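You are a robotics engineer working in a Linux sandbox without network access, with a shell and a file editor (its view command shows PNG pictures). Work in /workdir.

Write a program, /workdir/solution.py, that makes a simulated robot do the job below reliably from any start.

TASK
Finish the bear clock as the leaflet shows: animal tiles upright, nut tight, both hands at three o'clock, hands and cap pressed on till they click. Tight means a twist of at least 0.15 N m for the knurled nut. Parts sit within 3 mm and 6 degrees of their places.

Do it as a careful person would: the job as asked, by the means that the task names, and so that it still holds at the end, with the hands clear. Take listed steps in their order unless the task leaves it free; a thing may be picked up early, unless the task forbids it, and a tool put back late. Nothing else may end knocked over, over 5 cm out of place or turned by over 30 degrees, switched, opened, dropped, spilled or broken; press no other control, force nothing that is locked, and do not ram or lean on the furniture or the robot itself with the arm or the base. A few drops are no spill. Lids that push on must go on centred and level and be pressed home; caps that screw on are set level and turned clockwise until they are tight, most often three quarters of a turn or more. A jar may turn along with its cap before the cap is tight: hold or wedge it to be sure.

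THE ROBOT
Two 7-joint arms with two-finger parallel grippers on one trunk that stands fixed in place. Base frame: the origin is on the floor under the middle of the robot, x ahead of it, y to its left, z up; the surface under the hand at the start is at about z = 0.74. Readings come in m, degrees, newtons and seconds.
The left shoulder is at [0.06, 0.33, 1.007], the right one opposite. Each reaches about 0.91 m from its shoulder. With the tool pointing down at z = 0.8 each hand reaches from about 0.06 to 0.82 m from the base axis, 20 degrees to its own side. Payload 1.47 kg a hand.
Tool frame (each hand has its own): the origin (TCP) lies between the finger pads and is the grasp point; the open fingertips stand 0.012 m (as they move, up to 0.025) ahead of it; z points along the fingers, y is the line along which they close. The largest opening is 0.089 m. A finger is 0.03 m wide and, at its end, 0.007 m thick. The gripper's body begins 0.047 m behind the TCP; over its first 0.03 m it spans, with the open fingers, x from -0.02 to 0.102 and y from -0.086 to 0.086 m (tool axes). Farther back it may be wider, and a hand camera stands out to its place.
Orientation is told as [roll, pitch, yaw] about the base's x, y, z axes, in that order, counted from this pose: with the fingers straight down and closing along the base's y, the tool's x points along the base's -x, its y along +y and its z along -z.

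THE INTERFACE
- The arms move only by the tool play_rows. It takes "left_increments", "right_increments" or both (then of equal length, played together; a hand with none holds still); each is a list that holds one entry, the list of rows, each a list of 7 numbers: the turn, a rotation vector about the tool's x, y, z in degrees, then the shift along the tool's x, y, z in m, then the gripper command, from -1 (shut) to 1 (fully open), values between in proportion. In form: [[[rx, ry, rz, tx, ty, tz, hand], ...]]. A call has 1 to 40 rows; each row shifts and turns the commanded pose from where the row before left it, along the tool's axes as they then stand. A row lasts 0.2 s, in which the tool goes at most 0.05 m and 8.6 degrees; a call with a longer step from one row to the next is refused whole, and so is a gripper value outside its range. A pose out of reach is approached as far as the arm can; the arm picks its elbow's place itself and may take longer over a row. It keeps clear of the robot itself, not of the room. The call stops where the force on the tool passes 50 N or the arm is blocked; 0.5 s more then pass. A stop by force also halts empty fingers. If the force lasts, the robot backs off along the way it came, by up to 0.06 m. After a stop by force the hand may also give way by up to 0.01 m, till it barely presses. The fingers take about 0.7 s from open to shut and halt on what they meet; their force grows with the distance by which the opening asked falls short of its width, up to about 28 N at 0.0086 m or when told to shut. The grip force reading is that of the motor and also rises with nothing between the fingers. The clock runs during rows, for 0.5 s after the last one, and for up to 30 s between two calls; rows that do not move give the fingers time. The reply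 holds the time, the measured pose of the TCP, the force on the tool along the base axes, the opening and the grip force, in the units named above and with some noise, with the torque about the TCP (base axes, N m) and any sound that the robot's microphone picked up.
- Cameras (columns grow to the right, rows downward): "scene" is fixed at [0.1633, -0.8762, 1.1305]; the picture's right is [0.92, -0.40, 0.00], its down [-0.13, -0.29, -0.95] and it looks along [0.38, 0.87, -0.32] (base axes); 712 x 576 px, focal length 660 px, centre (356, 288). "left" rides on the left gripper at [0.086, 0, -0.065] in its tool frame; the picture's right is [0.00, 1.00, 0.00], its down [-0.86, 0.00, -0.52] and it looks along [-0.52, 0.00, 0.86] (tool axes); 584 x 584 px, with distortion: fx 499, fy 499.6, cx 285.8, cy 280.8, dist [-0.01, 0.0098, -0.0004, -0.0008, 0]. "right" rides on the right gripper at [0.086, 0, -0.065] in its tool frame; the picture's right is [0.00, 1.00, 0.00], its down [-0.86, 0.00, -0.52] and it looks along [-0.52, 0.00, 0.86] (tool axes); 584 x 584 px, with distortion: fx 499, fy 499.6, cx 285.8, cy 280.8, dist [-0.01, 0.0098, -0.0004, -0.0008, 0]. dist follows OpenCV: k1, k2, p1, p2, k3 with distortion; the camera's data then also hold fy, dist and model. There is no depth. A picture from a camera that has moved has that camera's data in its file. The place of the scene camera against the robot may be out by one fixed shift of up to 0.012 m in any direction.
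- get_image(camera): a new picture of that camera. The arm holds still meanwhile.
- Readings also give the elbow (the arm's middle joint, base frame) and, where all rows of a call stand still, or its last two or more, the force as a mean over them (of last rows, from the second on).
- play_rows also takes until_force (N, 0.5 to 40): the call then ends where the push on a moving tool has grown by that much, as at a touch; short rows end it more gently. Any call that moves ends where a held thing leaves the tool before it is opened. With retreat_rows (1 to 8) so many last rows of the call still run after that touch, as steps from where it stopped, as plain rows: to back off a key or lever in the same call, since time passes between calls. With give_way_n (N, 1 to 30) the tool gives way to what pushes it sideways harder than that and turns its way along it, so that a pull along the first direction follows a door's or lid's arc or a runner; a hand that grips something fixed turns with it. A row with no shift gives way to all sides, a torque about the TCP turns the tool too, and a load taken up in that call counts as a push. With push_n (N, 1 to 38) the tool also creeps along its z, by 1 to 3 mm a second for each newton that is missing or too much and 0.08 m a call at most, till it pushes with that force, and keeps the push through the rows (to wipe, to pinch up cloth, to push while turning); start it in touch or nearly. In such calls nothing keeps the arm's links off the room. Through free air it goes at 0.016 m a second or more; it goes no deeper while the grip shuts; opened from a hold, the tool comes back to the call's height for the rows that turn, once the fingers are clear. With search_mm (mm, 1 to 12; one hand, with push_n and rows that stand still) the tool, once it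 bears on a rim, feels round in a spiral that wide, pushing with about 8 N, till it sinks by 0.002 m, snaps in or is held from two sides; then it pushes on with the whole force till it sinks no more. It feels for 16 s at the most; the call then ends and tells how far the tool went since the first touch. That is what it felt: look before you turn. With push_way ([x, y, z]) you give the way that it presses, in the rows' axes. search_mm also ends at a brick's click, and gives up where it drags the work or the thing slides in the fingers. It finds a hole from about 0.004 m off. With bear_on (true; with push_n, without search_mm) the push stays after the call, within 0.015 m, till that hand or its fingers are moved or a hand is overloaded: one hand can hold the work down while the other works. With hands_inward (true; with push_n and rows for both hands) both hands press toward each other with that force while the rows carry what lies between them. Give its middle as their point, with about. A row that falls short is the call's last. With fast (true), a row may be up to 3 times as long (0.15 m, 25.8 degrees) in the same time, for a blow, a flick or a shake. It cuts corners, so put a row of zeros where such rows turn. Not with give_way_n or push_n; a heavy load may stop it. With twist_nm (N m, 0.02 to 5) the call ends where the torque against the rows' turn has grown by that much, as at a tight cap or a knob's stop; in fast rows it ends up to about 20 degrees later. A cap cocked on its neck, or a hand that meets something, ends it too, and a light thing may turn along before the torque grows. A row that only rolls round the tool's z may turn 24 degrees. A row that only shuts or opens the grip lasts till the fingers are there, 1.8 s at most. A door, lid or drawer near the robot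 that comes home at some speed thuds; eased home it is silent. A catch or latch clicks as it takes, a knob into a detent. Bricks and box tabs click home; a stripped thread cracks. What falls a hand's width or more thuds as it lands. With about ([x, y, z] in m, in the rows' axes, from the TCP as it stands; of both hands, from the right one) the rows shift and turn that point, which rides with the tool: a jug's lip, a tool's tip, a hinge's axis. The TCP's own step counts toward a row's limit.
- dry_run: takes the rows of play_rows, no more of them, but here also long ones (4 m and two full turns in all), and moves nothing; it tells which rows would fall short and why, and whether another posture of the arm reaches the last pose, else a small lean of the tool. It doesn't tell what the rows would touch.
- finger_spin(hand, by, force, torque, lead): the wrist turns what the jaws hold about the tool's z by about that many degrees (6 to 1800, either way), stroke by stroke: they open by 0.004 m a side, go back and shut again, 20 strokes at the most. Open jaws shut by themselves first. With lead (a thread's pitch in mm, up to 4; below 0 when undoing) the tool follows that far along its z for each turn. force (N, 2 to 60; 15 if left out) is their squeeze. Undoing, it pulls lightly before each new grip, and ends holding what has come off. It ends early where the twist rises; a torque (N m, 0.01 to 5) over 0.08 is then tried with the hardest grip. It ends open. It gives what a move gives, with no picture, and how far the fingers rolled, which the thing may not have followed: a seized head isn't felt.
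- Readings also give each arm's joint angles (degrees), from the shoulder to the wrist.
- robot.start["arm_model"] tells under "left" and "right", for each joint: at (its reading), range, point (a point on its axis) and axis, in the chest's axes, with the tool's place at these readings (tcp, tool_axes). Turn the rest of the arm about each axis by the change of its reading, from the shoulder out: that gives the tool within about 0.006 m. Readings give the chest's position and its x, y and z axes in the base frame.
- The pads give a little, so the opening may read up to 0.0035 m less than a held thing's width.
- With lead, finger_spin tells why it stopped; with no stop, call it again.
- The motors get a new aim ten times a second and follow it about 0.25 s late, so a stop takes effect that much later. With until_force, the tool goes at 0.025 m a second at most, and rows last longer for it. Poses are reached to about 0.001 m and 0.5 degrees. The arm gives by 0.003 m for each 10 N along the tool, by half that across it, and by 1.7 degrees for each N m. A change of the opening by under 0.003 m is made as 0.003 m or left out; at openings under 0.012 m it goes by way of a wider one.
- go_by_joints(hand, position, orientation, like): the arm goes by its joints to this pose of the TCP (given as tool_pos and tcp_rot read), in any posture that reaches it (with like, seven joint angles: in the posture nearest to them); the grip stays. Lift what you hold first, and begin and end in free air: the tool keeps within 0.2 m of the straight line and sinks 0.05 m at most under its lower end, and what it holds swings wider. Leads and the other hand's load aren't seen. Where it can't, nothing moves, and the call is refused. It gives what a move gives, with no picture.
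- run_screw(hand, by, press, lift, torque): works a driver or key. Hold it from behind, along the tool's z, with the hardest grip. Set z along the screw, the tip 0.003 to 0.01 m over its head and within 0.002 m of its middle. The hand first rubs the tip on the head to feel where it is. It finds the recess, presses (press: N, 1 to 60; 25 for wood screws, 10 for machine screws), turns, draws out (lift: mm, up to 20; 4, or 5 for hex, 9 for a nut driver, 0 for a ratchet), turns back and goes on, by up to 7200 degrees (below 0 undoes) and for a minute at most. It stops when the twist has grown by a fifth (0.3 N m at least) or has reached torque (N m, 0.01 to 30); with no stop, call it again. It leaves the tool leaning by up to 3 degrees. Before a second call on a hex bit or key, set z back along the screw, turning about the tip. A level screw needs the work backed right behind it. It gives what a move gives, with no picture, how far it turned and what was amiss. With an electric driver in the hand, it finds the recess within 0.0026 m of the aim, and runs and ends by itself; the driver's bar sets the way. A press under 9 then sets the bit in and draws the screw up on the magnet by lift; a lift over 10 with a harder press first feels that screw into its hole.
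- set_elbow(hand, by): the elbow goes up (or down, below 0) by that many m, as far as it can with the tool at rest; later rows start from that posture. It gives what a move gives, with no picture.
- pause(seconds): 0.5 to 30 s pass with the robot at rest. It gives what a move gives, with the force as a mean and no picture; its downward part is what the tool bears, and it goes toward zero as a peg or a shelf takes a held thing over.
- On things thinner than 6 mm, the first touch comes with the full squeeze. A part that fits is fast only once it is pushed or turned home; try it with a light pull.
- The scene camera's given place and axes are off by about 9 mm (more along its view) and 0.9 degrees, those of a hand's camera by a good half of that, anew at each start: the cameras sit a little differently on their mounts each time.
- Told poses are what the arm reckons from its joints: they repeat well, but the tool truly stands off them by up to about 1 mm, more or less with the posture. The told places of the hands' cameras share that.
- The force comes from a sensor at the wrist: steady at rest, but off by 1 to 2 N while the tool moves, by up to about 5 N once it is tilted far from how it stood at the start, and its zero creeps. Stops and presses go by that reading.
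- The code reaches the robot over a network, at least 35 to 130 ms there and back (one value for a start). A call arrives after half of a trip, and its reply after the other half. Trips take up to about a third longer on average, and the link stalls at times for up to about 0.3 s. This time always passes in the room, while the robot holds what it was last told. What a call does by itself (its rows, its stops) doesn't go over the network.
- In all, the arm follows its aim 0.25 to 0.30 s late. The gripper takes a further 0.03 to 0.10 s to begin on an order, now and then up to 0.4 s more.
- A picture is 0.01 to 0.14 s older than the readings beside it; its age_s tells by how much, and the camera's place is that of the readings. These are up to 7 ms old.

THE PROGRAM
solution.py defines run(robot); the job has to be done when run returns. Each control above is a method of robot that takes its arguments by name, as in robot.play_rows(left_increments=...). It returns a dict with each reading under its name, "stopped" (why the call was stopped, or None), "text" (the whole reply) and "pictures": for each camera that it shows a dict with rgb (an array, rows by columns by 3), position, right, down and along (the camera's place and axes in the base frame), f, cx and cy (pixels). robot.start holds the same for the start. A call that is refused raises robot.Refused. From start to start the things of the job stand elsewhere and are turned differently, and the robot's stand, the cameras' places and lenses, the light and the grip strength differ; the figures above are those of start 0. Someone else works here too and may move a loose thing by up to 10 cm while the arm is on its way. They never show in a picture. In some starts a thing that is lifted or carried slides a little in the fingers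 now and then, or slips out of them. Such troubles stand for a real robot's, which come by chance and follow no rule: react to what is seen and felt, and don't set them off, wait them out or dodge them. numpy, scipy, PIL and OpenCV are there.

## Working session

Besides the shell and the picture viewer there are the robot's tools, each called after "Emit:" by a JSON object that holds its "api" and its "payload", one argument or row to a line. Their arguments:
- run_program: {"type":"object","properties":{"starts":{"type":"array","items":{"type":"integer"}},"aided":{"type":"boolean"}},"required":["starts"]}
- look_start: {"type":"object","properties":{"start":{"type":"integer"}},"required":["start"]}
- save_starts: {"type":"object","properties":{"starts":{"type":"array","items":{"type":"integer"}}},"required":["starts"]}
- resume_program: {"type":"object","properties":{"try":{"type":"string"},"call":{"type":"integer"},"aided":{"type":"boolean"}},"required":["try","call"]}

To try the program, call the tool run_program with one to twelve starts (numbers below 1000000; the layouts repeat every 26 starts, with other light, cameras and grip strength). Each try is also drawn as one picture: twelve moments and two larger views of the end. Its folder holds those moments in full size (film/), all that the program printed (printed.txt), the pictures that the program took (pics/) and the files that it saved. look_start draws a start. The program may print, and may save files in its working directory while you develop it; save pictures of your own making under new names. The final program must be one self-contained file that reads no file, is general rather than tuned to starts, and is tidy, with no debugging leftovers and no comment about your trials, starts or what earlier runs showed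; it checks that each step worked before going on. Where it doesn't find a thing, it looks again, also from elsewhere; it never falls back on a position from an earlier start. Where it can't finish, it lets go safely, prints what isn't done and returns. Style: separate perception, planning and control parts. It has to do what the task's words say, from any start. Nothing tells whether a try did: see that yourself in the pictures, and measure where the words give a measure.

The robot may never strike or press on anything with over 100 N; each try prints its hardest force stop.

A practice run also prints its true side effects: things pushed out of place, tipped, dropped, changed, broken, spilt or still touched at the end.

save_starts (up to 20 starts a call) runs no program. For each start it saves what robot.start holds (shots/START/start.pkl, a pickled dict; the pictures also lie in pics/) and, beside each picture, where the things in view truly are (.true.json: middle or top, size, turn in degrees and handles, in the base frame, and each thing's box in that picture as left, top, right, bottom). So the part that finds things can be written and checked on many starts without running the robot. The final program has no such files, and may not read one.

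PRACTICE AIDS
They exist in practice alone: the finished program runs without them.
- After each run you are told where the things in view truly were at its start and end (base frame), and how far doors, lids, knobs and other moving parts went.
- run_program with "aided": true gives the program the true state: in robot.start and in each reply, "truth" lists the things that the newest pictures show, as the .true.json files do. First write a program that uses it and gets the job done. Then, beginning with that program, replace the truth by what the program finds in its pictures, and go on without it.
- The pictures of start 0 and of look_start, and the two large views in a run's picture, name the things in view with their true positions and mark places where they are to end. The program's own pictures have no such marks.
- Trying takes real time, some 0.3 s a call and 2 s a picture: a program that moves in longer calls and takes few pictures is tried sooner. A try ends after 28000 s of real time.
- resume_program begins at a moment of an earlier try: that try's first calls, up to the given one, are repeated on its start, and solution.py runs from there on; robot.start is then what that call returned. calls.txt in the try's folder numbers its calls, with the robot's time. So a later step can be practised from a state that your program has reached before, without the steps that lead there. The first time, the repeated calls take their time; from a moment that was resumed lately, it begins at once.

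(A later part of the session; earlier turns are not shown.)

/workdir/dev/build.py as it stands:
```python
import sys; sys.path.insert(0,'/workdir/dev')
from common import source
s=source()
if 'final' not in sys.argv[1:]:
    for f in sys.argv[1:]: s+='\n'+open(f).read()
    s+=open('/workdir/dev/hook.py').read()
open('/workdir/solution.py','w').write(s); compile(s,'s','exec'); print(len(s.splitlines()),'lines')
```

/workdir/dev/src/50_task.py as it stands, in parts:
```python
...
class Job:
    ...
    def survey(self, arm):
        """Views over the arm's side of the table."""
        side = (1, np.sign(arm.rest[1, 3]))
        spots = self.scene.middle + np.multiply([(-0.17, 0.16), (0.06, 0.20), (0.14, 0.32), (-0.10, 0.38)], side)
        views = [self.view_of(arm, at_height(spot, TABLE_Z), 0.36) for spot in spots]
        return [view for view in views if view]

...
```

```bash
cd /workdir; grep -n "yellow" runs/055_start7/log.txt | cut -c1-200 | head -40; cat dev/x8.py
```

```text
431: 613.1 DROPPED yellow flower tile [693.12  45.4  796.09] [-0.    0.94  0.34] 0.4514188458514324
432: 613.1 PRINT dropped yellow flower tile
441: 620.0    suspect yellow flower tile (array([681.91,  44.43, 777.44]), 2, 0.94) 5.5s
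448: 633.5 STRAY yellow flower tile [681.97  44.34 777.03] 0 0.97
450: 633.5 PLAN yellow flower tile True ('right', array([ 681.65, -308.22]), 'tilt', 0, 'cost', np.float64(0.7)) 0.2s
460: 652.1    held yellow flower tile [ 0.1  -0.53  0.49 -0.03  1.64  0.3 ] q0.86 0.0s
464: 654.8    SUNK True yellow flower tile [-0.29 -0.02 -0.28  0.07  0.06 -0.12]
469: 657.1    SEATED True yellow flower tile [ 0.11 -0.01  0.07 -0.37 -0.81  0.82] 0.88
470: 657.1 PRINT yellow flower tile DONE
521: 690.9 PRINT Not done: rosette, knurled nut, panda tile, green flower tile, pink flower tile, yellow flower tile, blue flower tile, green flower tile, short hand, long hand, cap
# experiment: let pale tiles fall on edge onto the clock, then let the program recover them
def _drop(self, kind, rng):
    sc = self.scene
    self.search(kind)
    part = [p for p in sc.loose if p.kind is kind][0]
    for _ in range(25):
        a = rng.uniform(0, 2 * np.pi); r = rng.choice([0.085, 0.095, 0.105, 0.115])
        spot = sc.clock[:3, 3] + (r * np.cos(a), r * np.sin(a), 0)
        if distance_to(sc.on_clock(), spot[None] + (0, 0, .005))[0] < 0.035: plan = None; continue
        plans = []
        for heading in np.arange(kind.flats[0], 360, kind.flats[1]):
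            grasp = grasp_pose(kind, heading, -14, 0.003, 0)
            tools = [frame(spot) @ grasp_pose(kind, o, 56, 0.016, 0) for o in range(-90, 91, 15)]
            plans.append(plan_transfer(self.arms, sc, part, [t @ inverse(grasp) for t in tools], grasp[None], 0))
        plan = cheapest(plans)
        if plan and plan.cost < 6: break
    else:
        print(kind.name, "no tip plan"); return
    self.pick(plan); arm = plan.arm
    self.carry(arm, shifted(plan.target, z=0.02)); arm.glide(plan.target @ inverse(arm.load.pose))
    self.last_seen[kind] = plan.target[:2, 3] + rng.uniform(-.02, .02, 2)
    self.let_go(arm)
    _log("DROPPED", kind.name, plan.target[:3, 3] * 1e3, plan.target[:3, 2], plan.cost); print("dropped", kind.name)
    self.review_clock()
_ns2 = Scene.note_stray
def _n2(self, views, s):
    _ns2(self, views, s)
    for r in self.loose[-1:]:
        if r.kind is s.kind: _log("STRAY", r.kind.name, middle_of(r) * 1e3, round(lean_of(r.pose)), round(r.quality, 2)); print("  stray lean", round(lean_of(r.pose)), "q", round(r.quality, 2), "z", round(middle_of(r)[2] * 1e3))
Scene.note_stray = _n2
def _jr(self):
    self.prepare()
    rng = np.random.default_rng(int(self.scene.clock[0, 3] * 1e7))
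    self.scene.done += [] 
    for step in LEAFLET_STEPS[2:9]:
        try: _drop(self, step.kind, rng)
        except Trouble as t: print(step.kind.name, t); self.free_hand()
        self.carry_out(step); print(step.kind.name, "DONE" if any(s is step for s in self.scene.done) else "FAILED")
    self.travel(self.at_work, self.at_work.rest)
Job.run = _jr

_pc = plan_clearing
def plan_clearing(*a):
    r = _pc(*a); print("  clearing", bool(r)); return r
```

```bash
cd /workdir; sed -i 's/        side = (1, np.sign(arm.rest\[1, 3\]))/        mirror = (1, np.sign(arm.rest[1, 3]))/; s/(0.14, 0.32), (-0.10, 0.38)\], side)/(0.14, 0.32), (-0.10, 0.38)], mirror)/' dev/src/50_task.py; grep -n "mirror" dev/src/50_task.py; python dev/build.py final; python dev/lint.py | grep -v "unused local"; awk 'length>120' solution.py | wc -l; wc -l solution.py; cp solution.py dev/final_5.py; md5sum solution.py; cp -r dev/src dev/src_bak11; cat dev/src/00_head.py | head -60; cat dev/src/40_control.py
```

```text
78:        mirror = (1, np.sign(arm.rest[1, 3]))
79:        spots = self.scene.middle + np.multiply([(-0.17, 0.16), (0.06, 0.20), (0.14, 0.32), (-0.10, 0.38)], mirror)
2029 lines
unused globals ['run']
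long lines []
0
2029 solution.py
18baeb5b9405a16f05f1494c98f08962  solution.py
"""Assemble the bear clock as its leaflet shows.

Order of work: rosette, knurled nut, animal tiles, flower tiles, short hand, long hand, cap.
The hand cameras are calibrated on the clock's dial. Each part is looked at before it is grasped, in the fingers, and
in its place; after a trouble it is laid down or found again, and the step starts anew.

The file has five sections: geometry, models, perception, planning, and control.
Poses are 4x4 matrices in the base frame, lengths are in metres and angles in degrees.
"""
from collections import namedtuple
from contextlib import suppress
from dataclasses import dataclass, field, replace
from functools import lru_cache
from itertools import product, takewhile

import cv2
import numpy as np
from scipy.ndimage import gaussian_filter1d
from scipy.optimize import least_squares
from scipy.spatial.transform import Rotation

MM = 0.001


class Trouble(Exception):
    """A step did not work; the message says what was seen or felt."""


# ======================================================================================
# Geometry
# ======================================================================================

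def frame(position=(0, 0, 0), rotation=np.eye(3)):
    pose = np.eye(4)
    pose[:3, :3] = rotation
    pose[:3, 3] = position
    return pose


def turn(axis, degrees):
    return Rotation.from_euler(axis, degrees, degrees=True).as_matrix()


def flat_pose(x, y, z, yaw):
    return frame((x, y, z), turn("z", yaw))


def nudge(delta):
    """Pose from a shift and a rotation vector (radians)."""
    return frame(delta[:3], Rotation.from_rotvec(delta[3:]).as_matrix())


def inverse(pose):
    return frame(-pose[:3, :3].T @ pose[:3, 3], pose[:3, :3].T)


def apply(pose, points):
    return np.asarray(points) @ pose[:3, :3].T + pose[:3, 3]


# ======================================================================================
# Control: one arm
# ======================================================================================

FINGERS_DOWN = np.diag([-1.0, 1.0, -1.0])        # the tool's axes when roll, pitch and yaw read zero
MOST_ROWS = 40
ARM_GIVE = 0.0007                                # m that the aim runs ahead of the tool for each newton of push


class Link:
    """The robot and its latest readings."""

    def __init__(self, robot):
        self.robot = robot
        self.readings = robot.start
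        self.clicked = False                     # whether a click has been heard since this was last cleared

    def call(self, control, **arguments):
        try:
            self.readings = getattr(self.robot, control)(**arguments)
        except self.robot.Refused as refusal:
            raise Trouble(f"{control} was refused: {refusal}") from refusal
        self.clicked |= any(sound in str(self.readings.get("heard")) for sound in ("snap", "click"))
        return self.readings

    def picture(self, camera):
        return self.robot.get_image(camera=camera)["pictures"][camera]


class Arm:
    """One arm with its gripper and camera. `aim` is the pose that its rows have commanded so far."""

    def __init__(self, link, name):
        self.link, self.name = link, name
        start = link.robot.start
        side = 1 if name == "left" else -1
        chest = frame(start["chest position"], np.transpose(start["chest axes"]))
        self.chain = Kinematics(start["arm_model"][name], chest)
        self.rest, self.keep_out = rest_pose(side), rest_space(-side)
        self.mount = np.eye(4)
        self.aim = self.pose
        self.jaw = self.opening
        self.load = None                         # a sighting, in the tool's frame, of what the fingers hold

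    def reading(self, name):
        return np.array(self.link.readings[f"{self.name}_{name}"], float)

    @property
    def pose(self):
        return frame(self.reading("tool_pos"), turn("xyz", self.reading("tcp_rot")) @ FINGERS_DOWN)

    @property
    def opening(self):
        return float(self.reading("width"))

    def look(self):
        return View(self.link.picture(self.name), self.mount, self.pose, self.opening)

    def play(self, poses, **options):
        """Run through the poses, one per row. Tells why the rows ended early, or None."""
        grip = float(np.clip(2 * self.jaw / FULL_OPENING - 1, -1, 1))
        for first in range(0, len(poses), MOST_ROWS):
            path = [self.aim, *poses[first:first + MOST_ROWS]]
            steps = [inverse(a) @ b for a, b in zip(path, path[1:])]
            rows = [[*np.round(Rotation.from_matrix(step[:3, :3]).as_rotvec(degrees=True), 5).tolist(),
                     *np.round(step[:3, 3], 7).tolist(), grip] for step in steps]
            stopped = self.link.call("play_rows", **{f"{self.name}_increments": [rows]}, **options)["stopped"]
            self.aim = self.pose if stopped else path[-1]
            if stopped and "left the tool" in stopped and self.load:
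                raise Trouble("it slipped out of the fingers")
            if stopped:
                return stopped
        return None

    def follow(self, poses):
        """Run through poses in free air."""
        goal = poses[-1]
        stopped = self.play(poses)
        if stopped and "left the tool" in stopped:                       # empty fingers have lifted off something
            stopped = self.play([*paced(self.aim, goal), goal])
        if stopped:
            raise Trouble(f"the {self.name} arm stopped on its way: {stopped}")
        astray = np.linalg.norm(self.pose[:3, 3] - goal[:3, 3]) > 0.002 or angle_between(self.pose, goal) > 1.2
        self.aim = between(goal, self.pose, 1.0 if astray else 0.2)

    def glide(self, goal):
        """Move a short, straight way through free air, and come to rest."""
        self.follow([*paced(self.aim, goal), goal])

    def rise(self, height):
        self.glide(shifted(self.aim, z=height))

    def lower(self, goal, force, stride=0.002):
        """Go to the goal until something pushes back. Tells how far above the goal the tool has stayed."""
        if self.play(paced(self.aim, goal, stride, 2.0), until_force=force):
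            self.aim = shifted(goal, z=self.pose[2, 3] - goal[2, 3])
        return self.pose[2, 3] - goal[2, 3]

    def push(self, force, **search):
        """Push straight down, and then take the push off again."""
        if not self.play([self.aim] * 5, push_n=force, push_way=(-self.aim[2, :3]).tolist(), **search):
            slack = shifted(self.aim, z=self.pose[2, 3] - self.aim[2, 3])
            self.aim = shifted(slack, z=-ARM_GIVE * force)
            self.play([slack])

    def spin(self, degrees, twist, pitch):
        """Screw on what the fingers hold; they end open. Tells whether it has taken the twist."""
        reply = self.link.call("finger_spin", hand=self.name, by=degrees, force=15, torque=twist, lead=pitch)
        self.aim, self.jaw = self.pose, self.opening
        return "torque" in str(reply["stopped"])

    def set_jaw(self, opening):
        if abs(opening - self.jaw) > MM:
            self.jaw = opening
            self.play([self.aim])

    def raise_elbow(self):
        """Rows may leave the elbow swung aside. From there a way by the joints would make the tool dip."""
        if abs(self.reading("joint angles")[2]) > 20:
            self.link.call("set_elbow", hand=self.name, by=0.3)

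    def swing(self, posture):
        """Go by the joints to a posture."""
        pose = self.chain.forward(np.array([posture]))[0][0]
        angles = Rotation.from_matrix(pose[:3, :3] @ FINGERS_DOWN).as_euler("xyz", degrees=True)
        stopped = self.link.call("go_by_joints", hand=self.name, position=pose[:3, 3].tolist(),
                                 orientation=angles.tolist(), like=np.asarray(posture).tolist())["stopped"]
        self.aim = self.pose if stopped else pose
        if stopped:
            raise Trouble(f"the {self.name} arm stopped on its way: {stopped}")

    def go_to_rest(self):
        """From any posture: bring the elbow upright, away from the walls, and then draw the hand back."""
        roll = np.clip(self.reading("joint angles")[6], -150, 150)
        for posture in self.chain.inverse(np.array([self.pose, self.rest]))[0]:
            self.swing([*posture[:6], roll])
```

Emit:
{"api": "run_program", "payload": {
  "starts": [2045,2046,2047,2048,2049,2050,2051,2052,2053,2054,2055,2056]
}}

```text
start 2045: the program ran to its end; ended at 639 s after 326 calls; force stops 0; side effects: none; picture: runs/056_start2045/film.png
truly, at the start (base frame, m): cow hour tile middle [0.523, 0.169, 0.747], turned 8.0 degrees; flower tile middle [0.503, -0.248, 0.747], turned -93.0 degrees; flower tile middle [0.429, 0.241, 0.747], turned -159.0 degrees; hen hour tile middle [0.566, -0.368, 0.747], turned -111.0 degrees; flower tile middle [0.574, 0.132, 0.747], turned -95.0 degrees; piglet hour tile middle [0.642, -0.223, 0.747], turned -96.0 degrees; flower tile middle [0.565, 0.225, 0.747], turned 127.0 degrees; flower tile middle [0.667, -0.283, 0.747], turned -68.0 degrees; panda hour tile middle [0.623, 0.206, 0.747], turned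 -144.0 degrees; flower tile middle [0.784, -0.265, 0.747], turned -85.0 degrees; flower tile middle [0.711, 0.181, 0.747], turned -66.0 degrees; flower tile middle [0.888, -0.252, 0.747], turned 118.0 degrees; rosette middle [0.789, 0.401, 0.744], turned -162.0 degrees; knurled nut middle [0.559, 0.284, 0.746], turned 35.0 degrees; short clock hand middle [0.515, -0.466, 0.745], turned -172.0 degrees; long clock hand middle [0.691, -0.455, 0.745], turned 157.0 degrees
truly, at the end (base frame, m): cow hour tile middle [0.633, -0.147, 0.772], turned -91.0 degrees; flower tile middle [0.58, -0.133, 0.772], turned -90.0 degrees; flower tile middle [0.541, 0.01, 0.772], turned 180.0 degrees; hen hour tile middle [0.738, -0.042, 0.772], turned -90.0 degrees; flower tile middle [0.581, 0.049, 0.772], turned -90.0 degrees; piglet hour tile middle [0.528, -0.042, 0.772], turned -90.0 degrees; flower tile middle [0.541, -0.094, 0.772], turned 90.0 degrees; flower tile middle [0.685, -0.132, 0.772], turned -89.0 degrees; panda hour tile middle [0.633, 0.062, 0.772], turned -90.0 degrees; flower tile middle [0.724, -0.094, 0.772], turned -90.0 degrees; flower tile middle [0.686, 0.049, 0.772], turned -90.0 degrees; flower tile middle [0.724, 0.011, 0.772], turned 180.0 degrees; rosette middle [0.633, -0.042, 0.774], turned -180.0 degrees; knurled nut middle [0.633, -0.042, 0.785], turned -25.0 degrees; short clock hand middle [0.633, -0.063, 0.797], turned -90.0 degrees; long clock hand middle [0.666, -0.041, 0.808], turned -88.0 degrees
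The clock is finished.

start 2046: the program ran to its end; ended at 734 s after 391 calls; force stops 0; side effects: none; picture: runs/056_start2046/film.png
truly, at the start (base frame, m): cow hour tile middle [0.4, 0.1, 0.747], turned 111.0 degrees; flower tile middle [0.449, -0.105, 0.747], turned -132.0 degrees; flower tile middle [0.534, 0.232, 0.747], turned -71.0 degrees; hen hour tile middle [0.423, -0.297, 0.747], turned -122.0 degrees; flower tile middle [0.684, 0.143, 0.747], turned -75.0 degrees; piglet hour tile middle [0.591, -0.235, 0.747], turned -61.0 degrees; flower tile middle [0.622, 0.136, 0.747], turned -38.0 degrees; flower tile middle [0.662, -0.281, 0.747], turned -8.0 degrees; panda hour tile middle [0.754, 0.132, 0.747], turned 74.0 degrees; flower tile middle [0.655, -0.221, 0.747], turned -11.0 degrees; flower tile middle [0.722, 0.245, 0.747], turned 79.0 degrees; flower tile middle [0.758, -0.26, 0.747], turned -33.0 degrees; rosette middle [0.794, 0.356, 0.744], turned 145.0 degrees; knurled nut middle [0.65, 0.335, 0.746], turned 26.0 degrees; short clock hand middle [0.597, -0.33, 0.745], turned -78.0 degrees; long clock hand middle [0.633, -0.421, 0.745], turned 114.0 degrees
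truly, at the end (base frame, m): cow hour tile middle [0.633, -0.147, 0.772], turned -90.0 degrees; flower tile middle [0.581, -0.133, 0.772], turned -90.0 degrees; flower tile middle [0.543, 0.011, 0.772], turned -90.0 degrees; hen hour tile middle [0.738, -0.041, 0.772], turned -90.0 degrees; flower tile middle [0.581, 0.05, 0.772], turned -90.0 degrees; piglet hour tile middle [0.528, -0.041, 0.772], turned -90.0 degrees; flower tile middle [0.543, -0.094, 0.772], turned -90.0 degrees; flower tile middle [0.686, -0.132, 0.772], turned 0.0 degrees; panda hour tile middle [0.633, 0.063, 0.772], turned -90.0 degrees; flower tile middle [0.724, -0.094, 0.772], turned 0.0 degrees; flower tile middle [0.686, 0.05, 0.772], turned 90.0 degrees; flower tile middle [0.724, 0.011, 0.772], turned 1.0 degrees; rosette middle [0.634, -0.042, 0.774], turned 90.0 degrees; knurled nut middle [0.633, -0.041, 0.785], turned -24.0 degrees; short clock hand middle [0.633, -0.062, 0.797], turned -90.0 degrees; long clock hand middle [0.666, -0.042, 0.808], turned -91.0 degrees
yellow flower tile: it has slid in the fingers
green flower tile: it does not go into its place
long hand: it slipped out of the fingers
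The clock is finished.

start 2047: the program ran to its end; ended at 720 s after 371 calls; force stops 0; side effects: none; picture: runs/056_start2047/film.png
truly, at the start (base frame, m): cow hour tile middle [0.651, 0.107, 0.747], turned -174.0 degrees; flower tile middle [0.545, -0.283, 0.747], turned -45.0 degrees; flower tile middle [0.603, 0.096, 0.747], turned -99.0 degrees; hen hour tile middle [0.535, -0.36, 0.747], turned 50.0 degrees; flower tile middle [0.787, 0.176, 0.747], turned -92.0 degrees; piglet hour tile middle [0.693, -0.276, 0.747], turned 101.0 degrees; flower tile middle [0.571, 0.156, 0.747], turned -72.0 degrees; flower tile middle [0.638, -0.349, 0.747], turned 86.0 degrees; panda hour tile middle [0.718, 0.176, 0.747], turned -139.0 degrees; flower tile middle [0.771, -0.266, 0.747], turned -49.0 degrees; flower tile middle [0.91, 0.206, 0.747], turned -148.0 degrees; flower tile middle [0.845, -0.332, 0.747], turned -68.0 degrees; rosette middle [0.506, 0.201, 0.744], turned -64.0 degrees; knurled nut middle [0.712, 0.325, 0.746], turned -134.0 degrees; short clock hand middle [0.481, -0.429, 0.745], turned -10.0 degrees; long clock hand middle [0.666, -0.477, 0.745], turned -40.0 degrees
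truly, at the end (base frame, m): cow hour tile middle [0.684, -0.196, 0.772], turned -90.0 degrees; flower tile middle [0.631, -0.182, 0.772], turned 0.0 degrees; flower tile middle [0.592, -0.039, 0.772], turned -90.0 degrees; hen hour tile middle [0.788, -0.092, 0.772], turned -90.0 degrees; flower tile middle [0.631, -0.001, 0.772], turned -90.0 degrees; piglet hour tile middle [0.578, -0.091, 0.772], turned -90.0 degrees; flower tile middle [0.593, -0.144, 0.772], turned -90.0 degrees; flower tile middle [0.736, -0.182, 0.772], turned 90.0 degrees; panda hour tile middle [0.684, 0.013, 0.772], turned -90.0 degrees; flower tile middle [0.774, -0.144, 0.772], turned 0.0 degrees; flower tile middle [0.736, -0.001, 0.772], turned 180.0 degrees; flower tile middle [0.774, -0.039, 0.772], turned -90.0 degrees; rosette middle [0.683, -0.092, 0.774], turned -90.0 degrees; knurled nut middle [0.683, -0.091, 0.785], turned 124.0 degrees; short clock hand middle [0.683, -0.112, 0.797], turned -90.0 degrees; long clock hand middle [0.716, -0.091, 0.808], turned -90.0 degrees
rosette: it no longer lies as it did
The clock is finished.

start 2048: the program ran to its end; ended at 581 s after 301 calls; force stops 0; side effects: none; picture: runs/056_start2048/film.png
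truly, at the start (base frame, m): cow hour tile middle [0.425, 0.11, 0.747], turned 0.0 degrees; flower tile middle [0.501, -0.223, 0.747], turned 76.0 degrees; flower tile middle [0.661, 0.247, 0.747], turned 128.0 degrees; hen hour tile middle [0.468, -0.317, 0.747], turned 84.0 degrees; flower tile middle [0.705, 0.134, 0.747], turned -106.0 degrees; piglet hour tile middle [0.561, -0.285, 0.747], turned -90.0 degrees; flower tile middle [0.681, 0.189, 0.747], turned 94.0 degrees; flower tile middle [0.589, -0.223, 0.747], turned -71.0 degrees; panda hour tile middle [0.746, 0.206, 0.747], turned 160.0 degrees; flower tile middle [0.69, -0.244, 0.747], turned 40.0 degrees; flower tile middle [0.827, 0.225, 0.747], turned 63.0 degrees; flower tile middle [0.682, -0.322, 0.747], turned 19.0 degrees; rosette middle [0.571, 0.252, 0.744], turned -7.0 degrees; knurled nut middle [0.538, 0.324, 0.746], turned 60.0 degrees; short clock hand middle [0.521, -0.386, 0.745], turned -7.0 degrees; long clock hand middle [0.65, -0.372, 0.745], turned -85.0 degrees
truly, at the end (base frame, m): cow hour tile middle [0.634, -0.145, 0.772], turned -90.0 degrees; flower tile middle [0.581, -0.131, 0.772], turned 90.0 degrees; flower tile middle [0.542, 0.011, 0.772], turned 90.0 degrees; hen hour tile middle [0.738, -0.041, 0.772], turned -90.0 degrees; flower tile middle [0.58, 0.05, 0.772], turned -90.0 degrees; piglet hour tile middle [0.528, -0.041, 0.772], turned -90.0 degrees; flower tile middle [0.724, 0.012, 0.772], turned 90.0 degrees; flower tile middle [0.686, -0.131, 0.772], turned -90.0 degrees; panda hour tile middle [0.632, 0.064, 0.772], turned -90.0 degrees; flower tile middle [0.724, -0.093, 0.772], turned 90.0 degrees; flower tile middle [0.685, 0.05, 0.772],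 turned 0.0 degrees; flower tile middle [0.542, -0.093, 0.772], turned 90.0 degrees; rosette middle [0.633, -0.041, 0.774], turned -45.0 degrees; knurled nut middle [0.633, -0.041, 0.785], turned 4.0 degrees; short clock hand middle [0.633, -0.062, 0.797], turned -90.0 degrees; long clock hand middle [0.666, -0.04, 0.808], turned -90.0 degrees
panda tile: it no longer lies as it did
The clock is finished.

start 2049: the program ran to its end; ended at 587 s after 301 calls; force stops 0; side effects: none; picture: runs/056_start2049/film.png
truly, at the start (base frame, m): cow hour tile middle [0.458, 0.129, 0.747], turned -62.0 degrees; flower tile middle [0.54, -0.194, 0.747], turned 142.0 degrees; flower tile middle [0.507, 0.235, 0.747], turned 61.0 degrees; hen hour tile middle [0.534, -0.257, 0.747], turned 144.0 degrees; flower tile middle [0.561, 0.214, 0.747], turned -80.0 degrees; piglet hour tile middle [0.628, -0.17, 0.747], turned 121.0 degrees; flower tile middle [0.623, 0.264, 0.747], turned 62.0 degrees; flower tile middle [0.596, -0.226, 0.747], turned -96.0 degrees; panda hour tile middle [0.711, 0.229, 0.747], turned -105.0 degrees; flower tile middle [0.755, -0.16, 0.747], turned -69.0 degrees; flower tile middle [0.593, 0.321, 0.747], turned 84.0 degrees; flower tile middle [0.778, -0.279, 0.747], turned -106.0 degrees; rosette middle [0.81, 0.239, 0.744], turned -40.0 degrees; knurled nut middle [0.491, 0.423, 0.746], turned -139.0 degrees; short clock hand middle [0.435, -0.288, 0.745], turned -37.0 degrees; long clock hand middle [0.567, -0.336, 0.745], turned 70.0 degrees
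truly, at the end (base frame, m): cow hour tile middle [0.633, -0.096, 0.772], turned -90.0 degrees; flower tile middle [0.581, -0.082, 0.772], turned 179.0 degrees; flower tile middle [0.543, 0.061, 0.772], turned 0.0 degrees; hen hour tile middle [0.738, 0.009, 0.772], turned -90.0 degrees; flower tile middle [0.581, 0.1, 0.772], turned -90.0 degrees; piglet hour tile middle [0.529, 0.008, 0.772], turned -90.0 degrees; flower tile middle [0.543, -0.044, 0.772], turned 0.0 degrees; flower tile middle [0.686, -0.082, 0.772], turned -90.0 degrees; panda hour tile middle [0.633, 0.114, 0.772], turned -90.0 degrees; flower tile middle [0.724, -0.043, 0.772], turned -90.0 degrees; flower tile middle [0.686, 0.1, 0.772], turned 90.0 degrees; flower tile middle [0.725, 0.062, 0.772], turned -90.0 degrees; rosette middle [0.634, 0.009, 0.774], turned -45.0 degrees; knurled nut middle [0.633, 0.009, 0.785], turned 160.0 degrees; short clock hand middle [0.633, -0.012, 0.797], turned -90.0 degrees; long clock hand middle [0.666, 0.01, 0.808], turned -89.0 degrees
panda tile: the fingers closed to 0 mm
The clock is finished.

start 2050: the program ran to its end; ended at 789 s after 386 calls; force stops 0; side effects: none; picture: runs/056_start2050/film.png
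truly, at the start (base frame, m): cow hour tile middle [0.489, 0.168, 0.747], turned -111.0 degrees; flower tile middle [0.464, -0.123, 0.747], turned 129.0 degrees; flower tile middle [0.561, 0.207, 0.747], turned 166.0 degrees; hen hour tile middle [0.583, -0.165, 0.747], turned 71.0 degrees; flower tile middle [0.702, 0.176, 0.747], turned -104.0 degrees; piglet hour tile middle [0.616, -0.223, 0.747], turned -93.0 degrees; flower tile middle [0.566, 0.268, 0.747], turned 126.0 degrees; flower tile middle [0.673, -0.22, 0.747], turned -118.0 degrees; panda hour tile middle [0.769, 0.21, 0.747], turned 45.0 degrees; flower tile middle [0.785, -0.173, 0.747], turned 22.0 degrees; flower tile middle [0.656, 0.279, 0.747], turned 126.0 degrees; flower tile middle [0.785, -0.289, 0.747], turned 169.0 degrees; rosette middle [0.708, 0.392, 0.744], turned -45.0 degrees; knurled nut middle [0.627, 0.373, 0.746], turned 79.0 degrees; short clock hand middle [0.435, -0.259, 0.745], turned 67.0 degrees; long clock hand middle [0.665, -0.392, 0.745], turned 152.0 degrees
truly, at the end (base frame, m): cow hour tile middle [0.682, -0.095, 0.772], turned -90.0 degrees; flower tile middle [0.63, -0.081, 0.772], turned 90.0 degrees; flower tile middle [0.592, 0.062, 0.772], turned 180.0 degrees; hen hour tile middle [0.788, 0.009, 0.772], turned -90.0 degrees; flower tile middle [0.631, 0.101, 0.772], turned -90.0 degrees; piglet hour tile middle [0.578, 0.01, 0.772], turned -90.0 degrees; flower tile middle [0.592, -0.043, 0.772], turned 90.0 degrees; flower tile middle [0.735, -0.081, 0.772], turned -90.0 degrees; panda hour tile middle [0.683, 0.115, 0.772], turned -90.0 degrees; flower tile middle [0.773, -0.043, 0.772], turned 0.0 degrees; flower tile middle [0.736, 0.1,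 0.772], turned 90.0 degrees; flower tile middle [0.774, 0.062, 0.772], turned 90.0 degrees; rosette middle [0.683, 0.009, 0.774], turned -90.0 degrees; knurled nut middle [0.683, 0.009, 0.785], turned 42.0 degrees; short clock hand middle [0.683, -0.012, 0.797], turned -90.0 degrees; long clock hand middle [0.716, 0.009, 0.808], turned -91.0 degrees
rosette: it has slid in the fingers
hen tile: it has slid in the fingers
cap: it slipped out of the fingers
cap: it does not sit in its place
Not done: cap

start 2051: the program ran to its end; ended at 781 s after 380 calls; force stops 0; side effects: none; picture: runs/056_start2051/film.png
truly, at the start (base frame, m): cow hour tile middle [0.57, 0.123, 0.747], turned -85.0 degrees; flower tile middle [0.566, -0.213, 0.747], turned -170.0 degrees; flower tile middle [0.529, 0.203, 0.747], turned 134.0 degrees; hen hour tile middle [0.461, -0.335, 0.747], turned -176.0 degrees; flower tile middle [0.804, 0.153, 0.747], turned -88.0 degrees; piglet hour tile middle [0.654, -0.254, 0.747], turned -82.0 degrees; flower tile middle [0.634, 0.158, 0.747], turned -108.0 degrees; flower tile middle [0.586, -0.339, 0.747], turned 6.0 degrees; panda hour tile middle [0.738, 0.147, 0.747], turned -60.0 degrees; flower tile middle [0.74, -0.261, 0.747], turned 109.0 degrees; flower tile middle [0.766, 0.251, 0.747], turned -131.0 degrees; flower tile middle [0.802, -0.315, 0.747], turned 26.0 degrees; rosette middle [0.672, 0.286, 0.744], turned -58.0 degrees; knurled nut middle [0.832, 0.382, 0.746], turned 109.0 degrees; short clock hand middle [0.579, -0.451, 0.745], turned 34.0 degrees; long clock hand middle [0.667, -0.449, 0.745], turned -6.0 degrees
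truly, at the end (base frame, m): cow hour tile middle [0.681, -0.147, 0.772], turned -90.0 degrees; flower tile middle [0.629, -0.133, 0.772], turned -180.0 degrees; flower tile middle [0.591, 0.01, 0.772], turned 90.0 degrees; hen hour tile middle [0.787, -0.042, 0.772], turned -90.0 degrees; flower tile middle [0.629, 0.049, 0.772], turned -90.0 degrees; piglet hour tile middle [0.577, -0.042, 0.772], turned -90.0 degrees; flower tile middle [0.59, -0.094, 0.772], turned -91.0 degrees; flower tile middle [0.734, -0.132, 0.772], turned 0.0 degrees; panda hour tile middle [0.682, 0.063, 0.772], turned -90.0 degrees; flower tile middle [0.773, -0.095, 0.772], turned 89.0 degrees; flower tile middle [0.734, 0.049, 0.772], turned 180.0 degrees; flower tile middle [0.772, 0.011, 0.772], turned 90.0 degrees; rosette middle [0.68, -0.042, 0.774], turned -88.0 degrees; knurled nut middle [0.681, -0.042, 0.785], turned 65.0 degrees; short clock hand middle [0.681, -0.063, 0.797], turned -90.0 degrees; long clock hand middle [0.714, -0.042, 0.808], turned -90.0 degrees
knurled nut: it no longer lies as it did
The clock is finished.

start 2052: the program ran to its end; ended at 582 s after 303 calls; force stops 0; side effects: none; picture: runs/056_start2052/film.png
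truly, at the start (base frame, m): cow hour tile middle [0.388, 0.024, 0.747], turned -144.0 degrees; flower tile middle [0.433, -0.26, 0.747], turned -89.0 degrees; flower tile middle [0.514, 0.102, 0.747], turned -68.0 degrees; hen hour tile middle [0.563, -0.294, 0.747], turned 179.0 degrees; flower tile middle [0.627, 0.078, 0.747], turned -58.0 degrees; piglet hour tile middle [0.608, -0.273, 0.747], turned 177.0 degrees; flower tile middle [0.582, 0.209, 0.747], turned 152.0 degrees; flower tile middle [0.504, -0.275, 0.747], turned -15.0 degrees; panda hour tile middle [0.636, 0.154, 0.747], turned 18.0 degrees; flower tile middle [0.718, -0.301, 0.747], turned 80.0 degrees; flower tile middle [0.728, 0.116, 0.747], turned -6.0 degrees; flower tile middle [0.664, -0.301, 0.747], turned 114.0 degrees; rosette middle [0.429, 0.239, 0.744], turned 48.0 degrees; knurled nut middle [0.507, 0.226, 0.746], turned -84.0 degrees; short clock hand middle [0.623, -0.431, 0.745], turned -95.0 degrees; long clock hand middle [0.714, -0.443, 0.745], turned 145.0 degrees
truly, at the end (base frame, m): cow hour tile middle [0.583, -0.195, 0.772], turned -90.0 degrees; flower tile middle [0.531, -0.181, 0.772], turned -90.0 degrees; flower tile middle [0.493, -0.038, 0.772], turned -90.0 degrees; hen hour tile middle [0.689, -0.09, 0.772], turned -90.0 degrees; flower tile middle [0.531, 0.0, 0.772], turned -89.0 degrees; piglet hour tile middle [0.479, -0.091, 0.772], turned -90.0 degrees; flower tile middle [0.674, -0.039, 0.772], turned 90.0 degrees; flower tile middle [0.636, -0.182, 0.772], turned 0.0 degrees; panda hour tile middle [0.584, 0.014, 0.772], turned -90.0 degrees; flower tile middle [0.674, -0.143, 0.772], turned 90.0 degrees; flower tile middle [0.636, 0.0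, 0.772], turned 0.0 degrees; flower tile middle [0.493, -0.143, 0.772], turned 180.0 degrees; rosette middle [0.584, -0.091, 0.774], turned 45.0 degrees; knurled nut middle [0.583, -0.091, 0.785], turned -143.0 degrees; short clock hand middle [0.583, -0.112, 0.797], turned -90.0 degrees; long clock hand middle [0.616, -0.091, 0.808], turned -90.0 degrees
panda tile: the fingers closed to 0 mm
The clock is finished.

start 2053: the program ran to its end; ended at 614 s after 306 calls; force stops 0; side effects: none; picture: runs/056_start2053/film.png
truly, at the start (base frame, m): cow hour tile middle [0.533, 0.205, 0.747], turned -102.0 degrees; flower tile middle [0.516, -0.077, 0.747], turned -91.0 degrees; flower tile middle [0.566, 0.308, 0.747], turned -127.0 degrees; hen hour tile middle [0.514, -0.193, 0.747], turned -81.0 degrees; flower tile middle [0.702, 0.214, 0.747], turned 121.0 degrees; piglet hour tile middle [0.619, -0.218, 0.747], turned 64.0 degrees; flower tile middle [0.626, 0.217, 0.747], turned -88.0 degrees; flower tile middle [0.657, -0.297, 0.747], turned 83.0 degrees; panda hour tile middle [0.768, 0.21, 0.747], turned -44.0 degrees; flower tile middle [0.689, -0.165, 0.747], turned 94.0 degrees; flower tile middle [0.849, 0.306, 0.747], turned 53.0 degrees; flower tile middle [0.774, -0.176, 0.747], turned 163.0 degrees; rosette middle [0.77, 0.338, 0.744], turned -79.0 degrees; knurled nut middle [0.647, 0.435, 0.746], turned -1.0 degrees; short clock hand middle [0.514, -0.266, 0.745], turned -99.0 degrees; long clock hand middle [0.763, -0.294, 0.745], turned -7.0 degrees
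truly, at the end (base frame, m): cow hour tile middle [0.683, -0.097, 0.772], turned -90.0 degrees; flower tile middle [0.63, -0.082, 0.772], turned -90.0 degrees; flower tile middle [0.592, 0.061, 0.772], turned 180.0 degrees; hen hour tile middle [0.788, 0.008, 0.772], turned -90.0 degrees; flower tile middle [0.63, 0.099, 0.772], turned 90.0 degrees; piglet hour tile middle [0.578, 0.009, 0.772], turned -90.0 degrees; flower tile middle [0.592, -0.045, 0.772], turned -90.0 degrees; flower tile middle [0.735, -0.082, 0.772], turned 90.0 degrees; panda hour tile middle [0.683, 0.113, 0.772], turned -90.0 degrees; flower tile middle [0.774, -0.044, 0.772], turned 180.0 degrees; flower tile middle [0.735, 0.1, 0.772], turned 0.0 degrees; flower tile middle [0.774, 0.061, 0.772], turned 180.0 degrees; rosette middle [0.683, 0.008, 0.774], turned -90.0 degrees; knurled nut middle [0.683, 0.008, 0.785], turned -52.0 degrees; short clock hand middle [0.683, -0.013, 0.797], turned -90.0 degrees; long clock hand middle [0.716, 0.009, 0.808], turned -89.0 degrees
The clock is finished.

start 2054: the program ran to its end; ended at 672 s after 337 calls; force stops 0; side effects: none; picture: runs/056_start2054/film.png
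truly, at the start (base frame, m): cow hour tile middle [0.575, 0.173, 0.747], turned -2.0 degrees; flower tile middle [0.457, -0.069, 0.747], turned -120.0 degrees; flower tile middle [0.443, 0.176, 0.747], turned -118.0 degrees; hen hour tile middle [0.509, -0.259, 0.747], turned -179.0 degrees; flower tile middle [0.508, 0.255, 0.747], turned -86.0 degrees; piglet hour tile middle [0.565, -0.209, 0.747], turned -86.0 degrees; flower tile middle [0.643, 0.35, 0.747], turned -49.0 degrees; flower tile middle [0.622, -0.205, 0.747], turned 162.0 degrees; panda hour tile middle [0.712, 0.205, 0.747], turned -118.0 degrees; flower tile middle [0.681, -0.185, 0.747], turned -75.0 degrees; flower tile middle [0.631, 0.239, 0.747], turned -101.0 degrees; flower tile middle [0.79, -0.303, 0.747], turned -152.0 degrees; rosette middle [0.409, 0.305, 0.744], turned 23.0 degrees; knurled nut middle [0.694, 0.401, 0.746], turned -102.0 degrees; short clock hand middle [0.547, -0.392, 0.745], turned 119.0 degrees; long clock hand middle [0.568, -0.333, 0.745], turned 83.0 degrees
truly, at the end (base frame, m): cow hour tile middle [0.633, -0.096, 0.772], turned -90.0 degrees; flower tile middle [0.581, -0.083, 0.772], turned -90.0 degrees; flower tile middle [0.542, 0.061, 0.772], turned -90.0 degrees; hen hour tile middle [0.738, 0.009, 0.772], turned -90.0 degrees; flower tile middle [0.581, 0.1, 0.772], turned -90.0 degrees; piglet hour tile middle [0.528, 0.009, 0.772], turned -90.0 degrees; flower tile middle [0.724, 0.061, 0.772], turned -90.0 degrees; flower tile middle [0.686, -0.082, 0.772], turned -180.0 degrees; panda hour tile middle [0.633, 0.113, 0.772], turned -90.0 degrees; flower tile middle [0.724, -0.043, 0.772], turned -90.0 degrees; flower tile middle [0.685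, 0.1, 0.772], turned -90.0 degrees; flower tile middle [0.543, -0.044, 0.772], turned -90.0 degrees; rosette middle [0.633, 0.009, 0.774], turned 0.0 degrees; knurled nut middle [0.633, 0.009, 0.785], turned -169.0 degrees; short clock hand middle [0.633, -0.012, 0.797], turned -90.0 degrees; long clock hand middle [0.666, 0.008, 0.808], turned -90.0 degrees
yellow flower tile: it has slid in the fingers
The clock is finished.

start 2055: the program ran to its end; ended at 592 s after 290 calls; force stops 0; side effects: none; picture: runs/056_start2055/film.png
truly, at the start (base frame, m): cow hour tile middle [0.484, 0.317, 0.747], turned 32.0 degrees; flower tile middle [0.628, -0.138, 0.747], turned -176.0 degrees; flower tile middle [0.569, 0.423, 0.747], turned 0.0 degrees; hen hour tile middle [0.389, -0.123, 0.747], turned -176.0 degrees; flower tile middle [0.557, 0.324, 0.747], turned 7.0 degrees; piglet hour tile middle [0.49, -0.1, 0.747], turned 71.0 degrees; flower tile middle [0.637, 0.409, 0.747], turned -84.0 degrees; flower tile middle [0.546, -0.154, 0.747], turned -57.0 degrees; panda hour tile middle [0.647, 0.353, 0.747], turned 52.0 degrees; flower tile middle [0.703, -0.077, 0.747], turned 158.0 degrees; flower tile middle [0.735, 0.308, 0.747], turned 139.0 degrees; flower tile middle [0.684, -0.173, 0.747], turned -143.0 degrees; rosette middle [0.407, 0.417, 0.744], turned 46.0 degrees; knurled nut middle [0.49, 0.57, 0.746], turned 7.0 degrees; short clock hand middle [0.564, -0.249, 0.745], turned 50.0 degrees; long clock hand middle [0.635, -0.333, 0.745], turned -166.0 degrees
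truly, at the end (base frame, m): cow hour tile middle [0.583, 0.003, 0.772], turned -90.0 degrees; flower tile middle [0.53, 0.017, 0.772], turned -180.0 degrees; flower tile middle [0.491, 0.16, 0.772], turned 0.0 degrees; hen hour tile middle [0.687, 0.108, 0.772], turned -90.0 degrees; flower tile middle [0.529, 0.199, 0.772], turned 0.0 degrees; piglet hour tile middle [0.477, 0.107, 0.772], turned -90.0 degrees; flower tile middle [0.673, 0.161, 0.772], turned -90.0 degrees; flower tile middle [0.635, 0.017, 0.772], turned 1.0 degrees; panda hour tile middle [0.582, 0.213, 0.772], turned -90.0 degrees; flower tile middle [0.673, 0.056, 0.772], turned -180.0 degrees; flower tile middle [0.634, 0.199, 0.772], turned 90.0 degrees; flower tile middle [0.491, 0.055, 0.772], turned -90.0 degrees; rosette middle [0.583, 0.108, 0.774], turned 0.0 degrees; knurled nut middle [0.582, 0.108, 0.785], turned -85.0 degrees; short clock hand middle [0.582, 0.087, 0.797], turned -90.0 degrees; long clock hand middle [0.615, 0.108, 0.808], turned -90.0 degrees
The clock is finished.

start 2056: the program ran to its end; ended at 687 s after 348 calls; force stops 0; side effects: none; picture: runs/056_start2056/film.png
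truly, at the start (base frame, m): cow hour tile middle [0.529, 0.294, 0.747], turned 18.0 degrees; flower tile middle [0.444, -0.19, 0.747], turned 18.0 degrees; flower tile middle [0.442, 0.325, 0.747], turned 88.0 degrees; hen hour tile middle [0.566, -0.139, 0.747], turned -123.0 degrees; flower tile middle [0.73, 0.313, 0.747], turned -104.0 degrees; piglet hour tile middle [0.633, -0.119, 0.747], turned -75.0 degrees; flower tile middle [0.659, 0.253, 0.747], turned -25.0 degrees; flower tile middle [0.565, -0.219, 0.747], turned 68.0 degrees; panda hour tile middle [0.6, 0.269, 0.747], turned 132.0 degrees; flower tile middle [0.698, -0.12, 0.747], turned -117.0 degrees; flower tile middle [0.659, 0.314, 0.747], turned -100.0 degrees; flower tile middle [0.666, -0.22, 0.747], turned -122.0 degrees; rosette middle [0.641, 0.395, 0.744], turned 48.0 degrees; knurled nut middle [0.679, 0.482, 0.746], turned -145.0 degrees; short clock hand middle [0.489, -0.261, 0.745], turned -137.0 degrees; long clock hand middle [0.828, -0.255, 0.745], turned -55.0 degrees
truly, at the end (base frame, m): cow hour tile middle [0.633, -0.047, 0.772], turned -90.0 degrees; flower tile middle [0.581, -0.033, 0.772], turned 0.0 degrees; flower tile middle [0.542, 0.11, 0.772], turned 90.0 degrees; hen hour tile middle [0.738, 0.059, 0.772], turned -90.0 degrees; flower tile middle [0.58, 0.149, 0.772], turned -90.0 degrees; piglet hour tile middle [0.528, 0.058, 0.772], turned -90.0 degrees; flower tile middle [0.724, 0.111, 0.772], turned 1.0 degrees; flower tile middle [0.685, -0.033, 0.772], turned 91.0 degrees; panda hour tile middle [0.632, 0.163, 0.772], turned -90.0 degrees; flower tile middle [0.724, 0.006, 0.772], turned -90.0 degrees; flower tile middle [0.685, 0.149, 0.772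], turned -90.0 degrees; flower tile middle [0.542, 0.006, 0.772], turned -90.0 degrees; rosette middle [0.633, 0.058, 0.774], turned 0.0 degrees; knurled nut middle [0.633, 0.058, 0.785], turned 154.0 degrees; short clock hand middle [0.633, 0.037, 0.797], turned -90.0 degrees; long clock hand middle [0.666, 0.059, 0.808], turned -88.0 degrees
panda tile: the fingers closed to 0 mm
pink flower tile: it has slid in the fingers
The clock is finished.
```

```bash
cd /workdir; tail -75 runs/056_start2050/calls.txt | cut -c1-230; ls runs/056_start2050/pics | grep png | tail -32 | tr '\n' ' '; cat dev/pv.py
```

```text
312 658.7 s play_rows
313 661.5 s play_rows
314 662.6 s play_rows
315 663.9 s play_rows
316 664.0 s get_image
317 665.6 s play_rows
318 666.8 s play_rows
319 669.4 s play_rows
320 669.5 s get_image
321 671.5 s play_rows
322 672.4 s play_rows
323 673.5 s play_rows
324 674.6 s play_rows
325 674.7 s get_image
326 677.0 s play_rows
327 678.0 s set_elbow
328 681.0 s go_by_joints
329 683.9 s go_by_joints
330 684.0 s get_image
331 685.9 s play_rows
332 687.4 s play_rows
333 688.7 s play_rows
334 695.3 s play_rows
335 696.4 s play_rows
336 697.7 s play_rows
337 699.2 s play_rows
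338 700.2 s set_elbow
339 702.2 s go_by_joints
340 702.3 s get_image
341 704.8 s go_by_joints
342 704.9 s get_image
343 708.4 s go_by_joints
344 708.5 s get_image
345 711.3 s go_by_joints
346 711.4 s get_image
347 714.4 s go_by_joints
348 714.5 s get_image
349 719.1 s play_rows
350 722.3 s go_by_joints
351 722.4 s get_image
352 724.3 s play_rows
353 725.8 s play_rows
354 726.9 s play_rows
355 731.7 s play_rows
356 731.9 s get_image
357 733.3 s play_rows
358 734.8 s play_rows
359 743.9 s play_rows
360 745.6 s play_rows
361 746.5 s play_rows
362 748.5 s play_rows
363 749.8 s play_rows
364 749.9 s get_image
365 751.5 s play_rows
366 752.8 s go_by_joints
367 753.0 s get_image
368 755.5 s go_by_joints
369 755.7 s get_image
370 757.8 s play_rows
371 760.3 s go_by_joints
372 760.5 s get_image
373 761.9 s go_by_joints
374 762.1 s get_image
375 766.5 s go_by_joints
376 766.7 s get_image
377 768.9 s go_by_joints
378 769.0 s get_image
379 771.2 s go_by_joints
380 771.3 s get_image
381 779.8 s go_by_joints
382 779.9 s get_image
383 783.2 s go_by_joints
384 783.3 s get_image
385 785.9 s get_image
386 788.8 s go_by_joints
302_right.png 307_right.png 312_right.png 317_right.png 322_right.png 329_right.png 333_right.png 340_right.png 342_right.png 347_right.png 353_right.png 357_right.png 362_right.png 367_left.png 378_left.png 380_left.png 382_left.png 384_left.png 386_left.png 389_left.png 394_left.png 403_left.png 406_left.png 408_left.png 411_left.png 413_left.png 415_left.png 417_left.png 419_left.png 422_left.png 424_left.png 425_left.png import sys,glob,cv2,numpy as np,re
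run=sys.argv[1]; a,n=int(sys.argv[2]),int(sys.argv[3]); cols=int(sys.argv[4]); sc=float(sys.argv[5])
calls=[l.split() for l in open(run+'/calls.txt')]; gi=[int(c[0]) for c in calls if c[-1]=='get_image']
fs=[f for f in sorted(glob.glob(run+'/pics/*.png')) if not f.split('/')[-1].startswith('000')]
assert len(fs)==len(gi),(len(fs),len(gi))
ims=[]
for c,f in [(c,f) for c,f in zip(gi,fs) if c>=a][:n]:
    im=cv2.resize(cv2.imread(f),None,fx=sc,fy=sc,interpolation=cv2.INTER_AREA); cv2.putText(im,f'#{c} {f.split("/")[-1][:-4]}',(4,18),0,.6,(0,255,255),2); ims.append(im)
while len(ims)%cols: ims.append(ims[0]*0)
cv2.imwrite('out/a.png',np.vstack([np.hstack(ims[i:i+cols]) for i in range(0,len(ims),cols)]))
```

```bash
cd /workdir; python dev/pv.py runs/056_start2050 330 20 5 0.65
```

```text
(no output)
```

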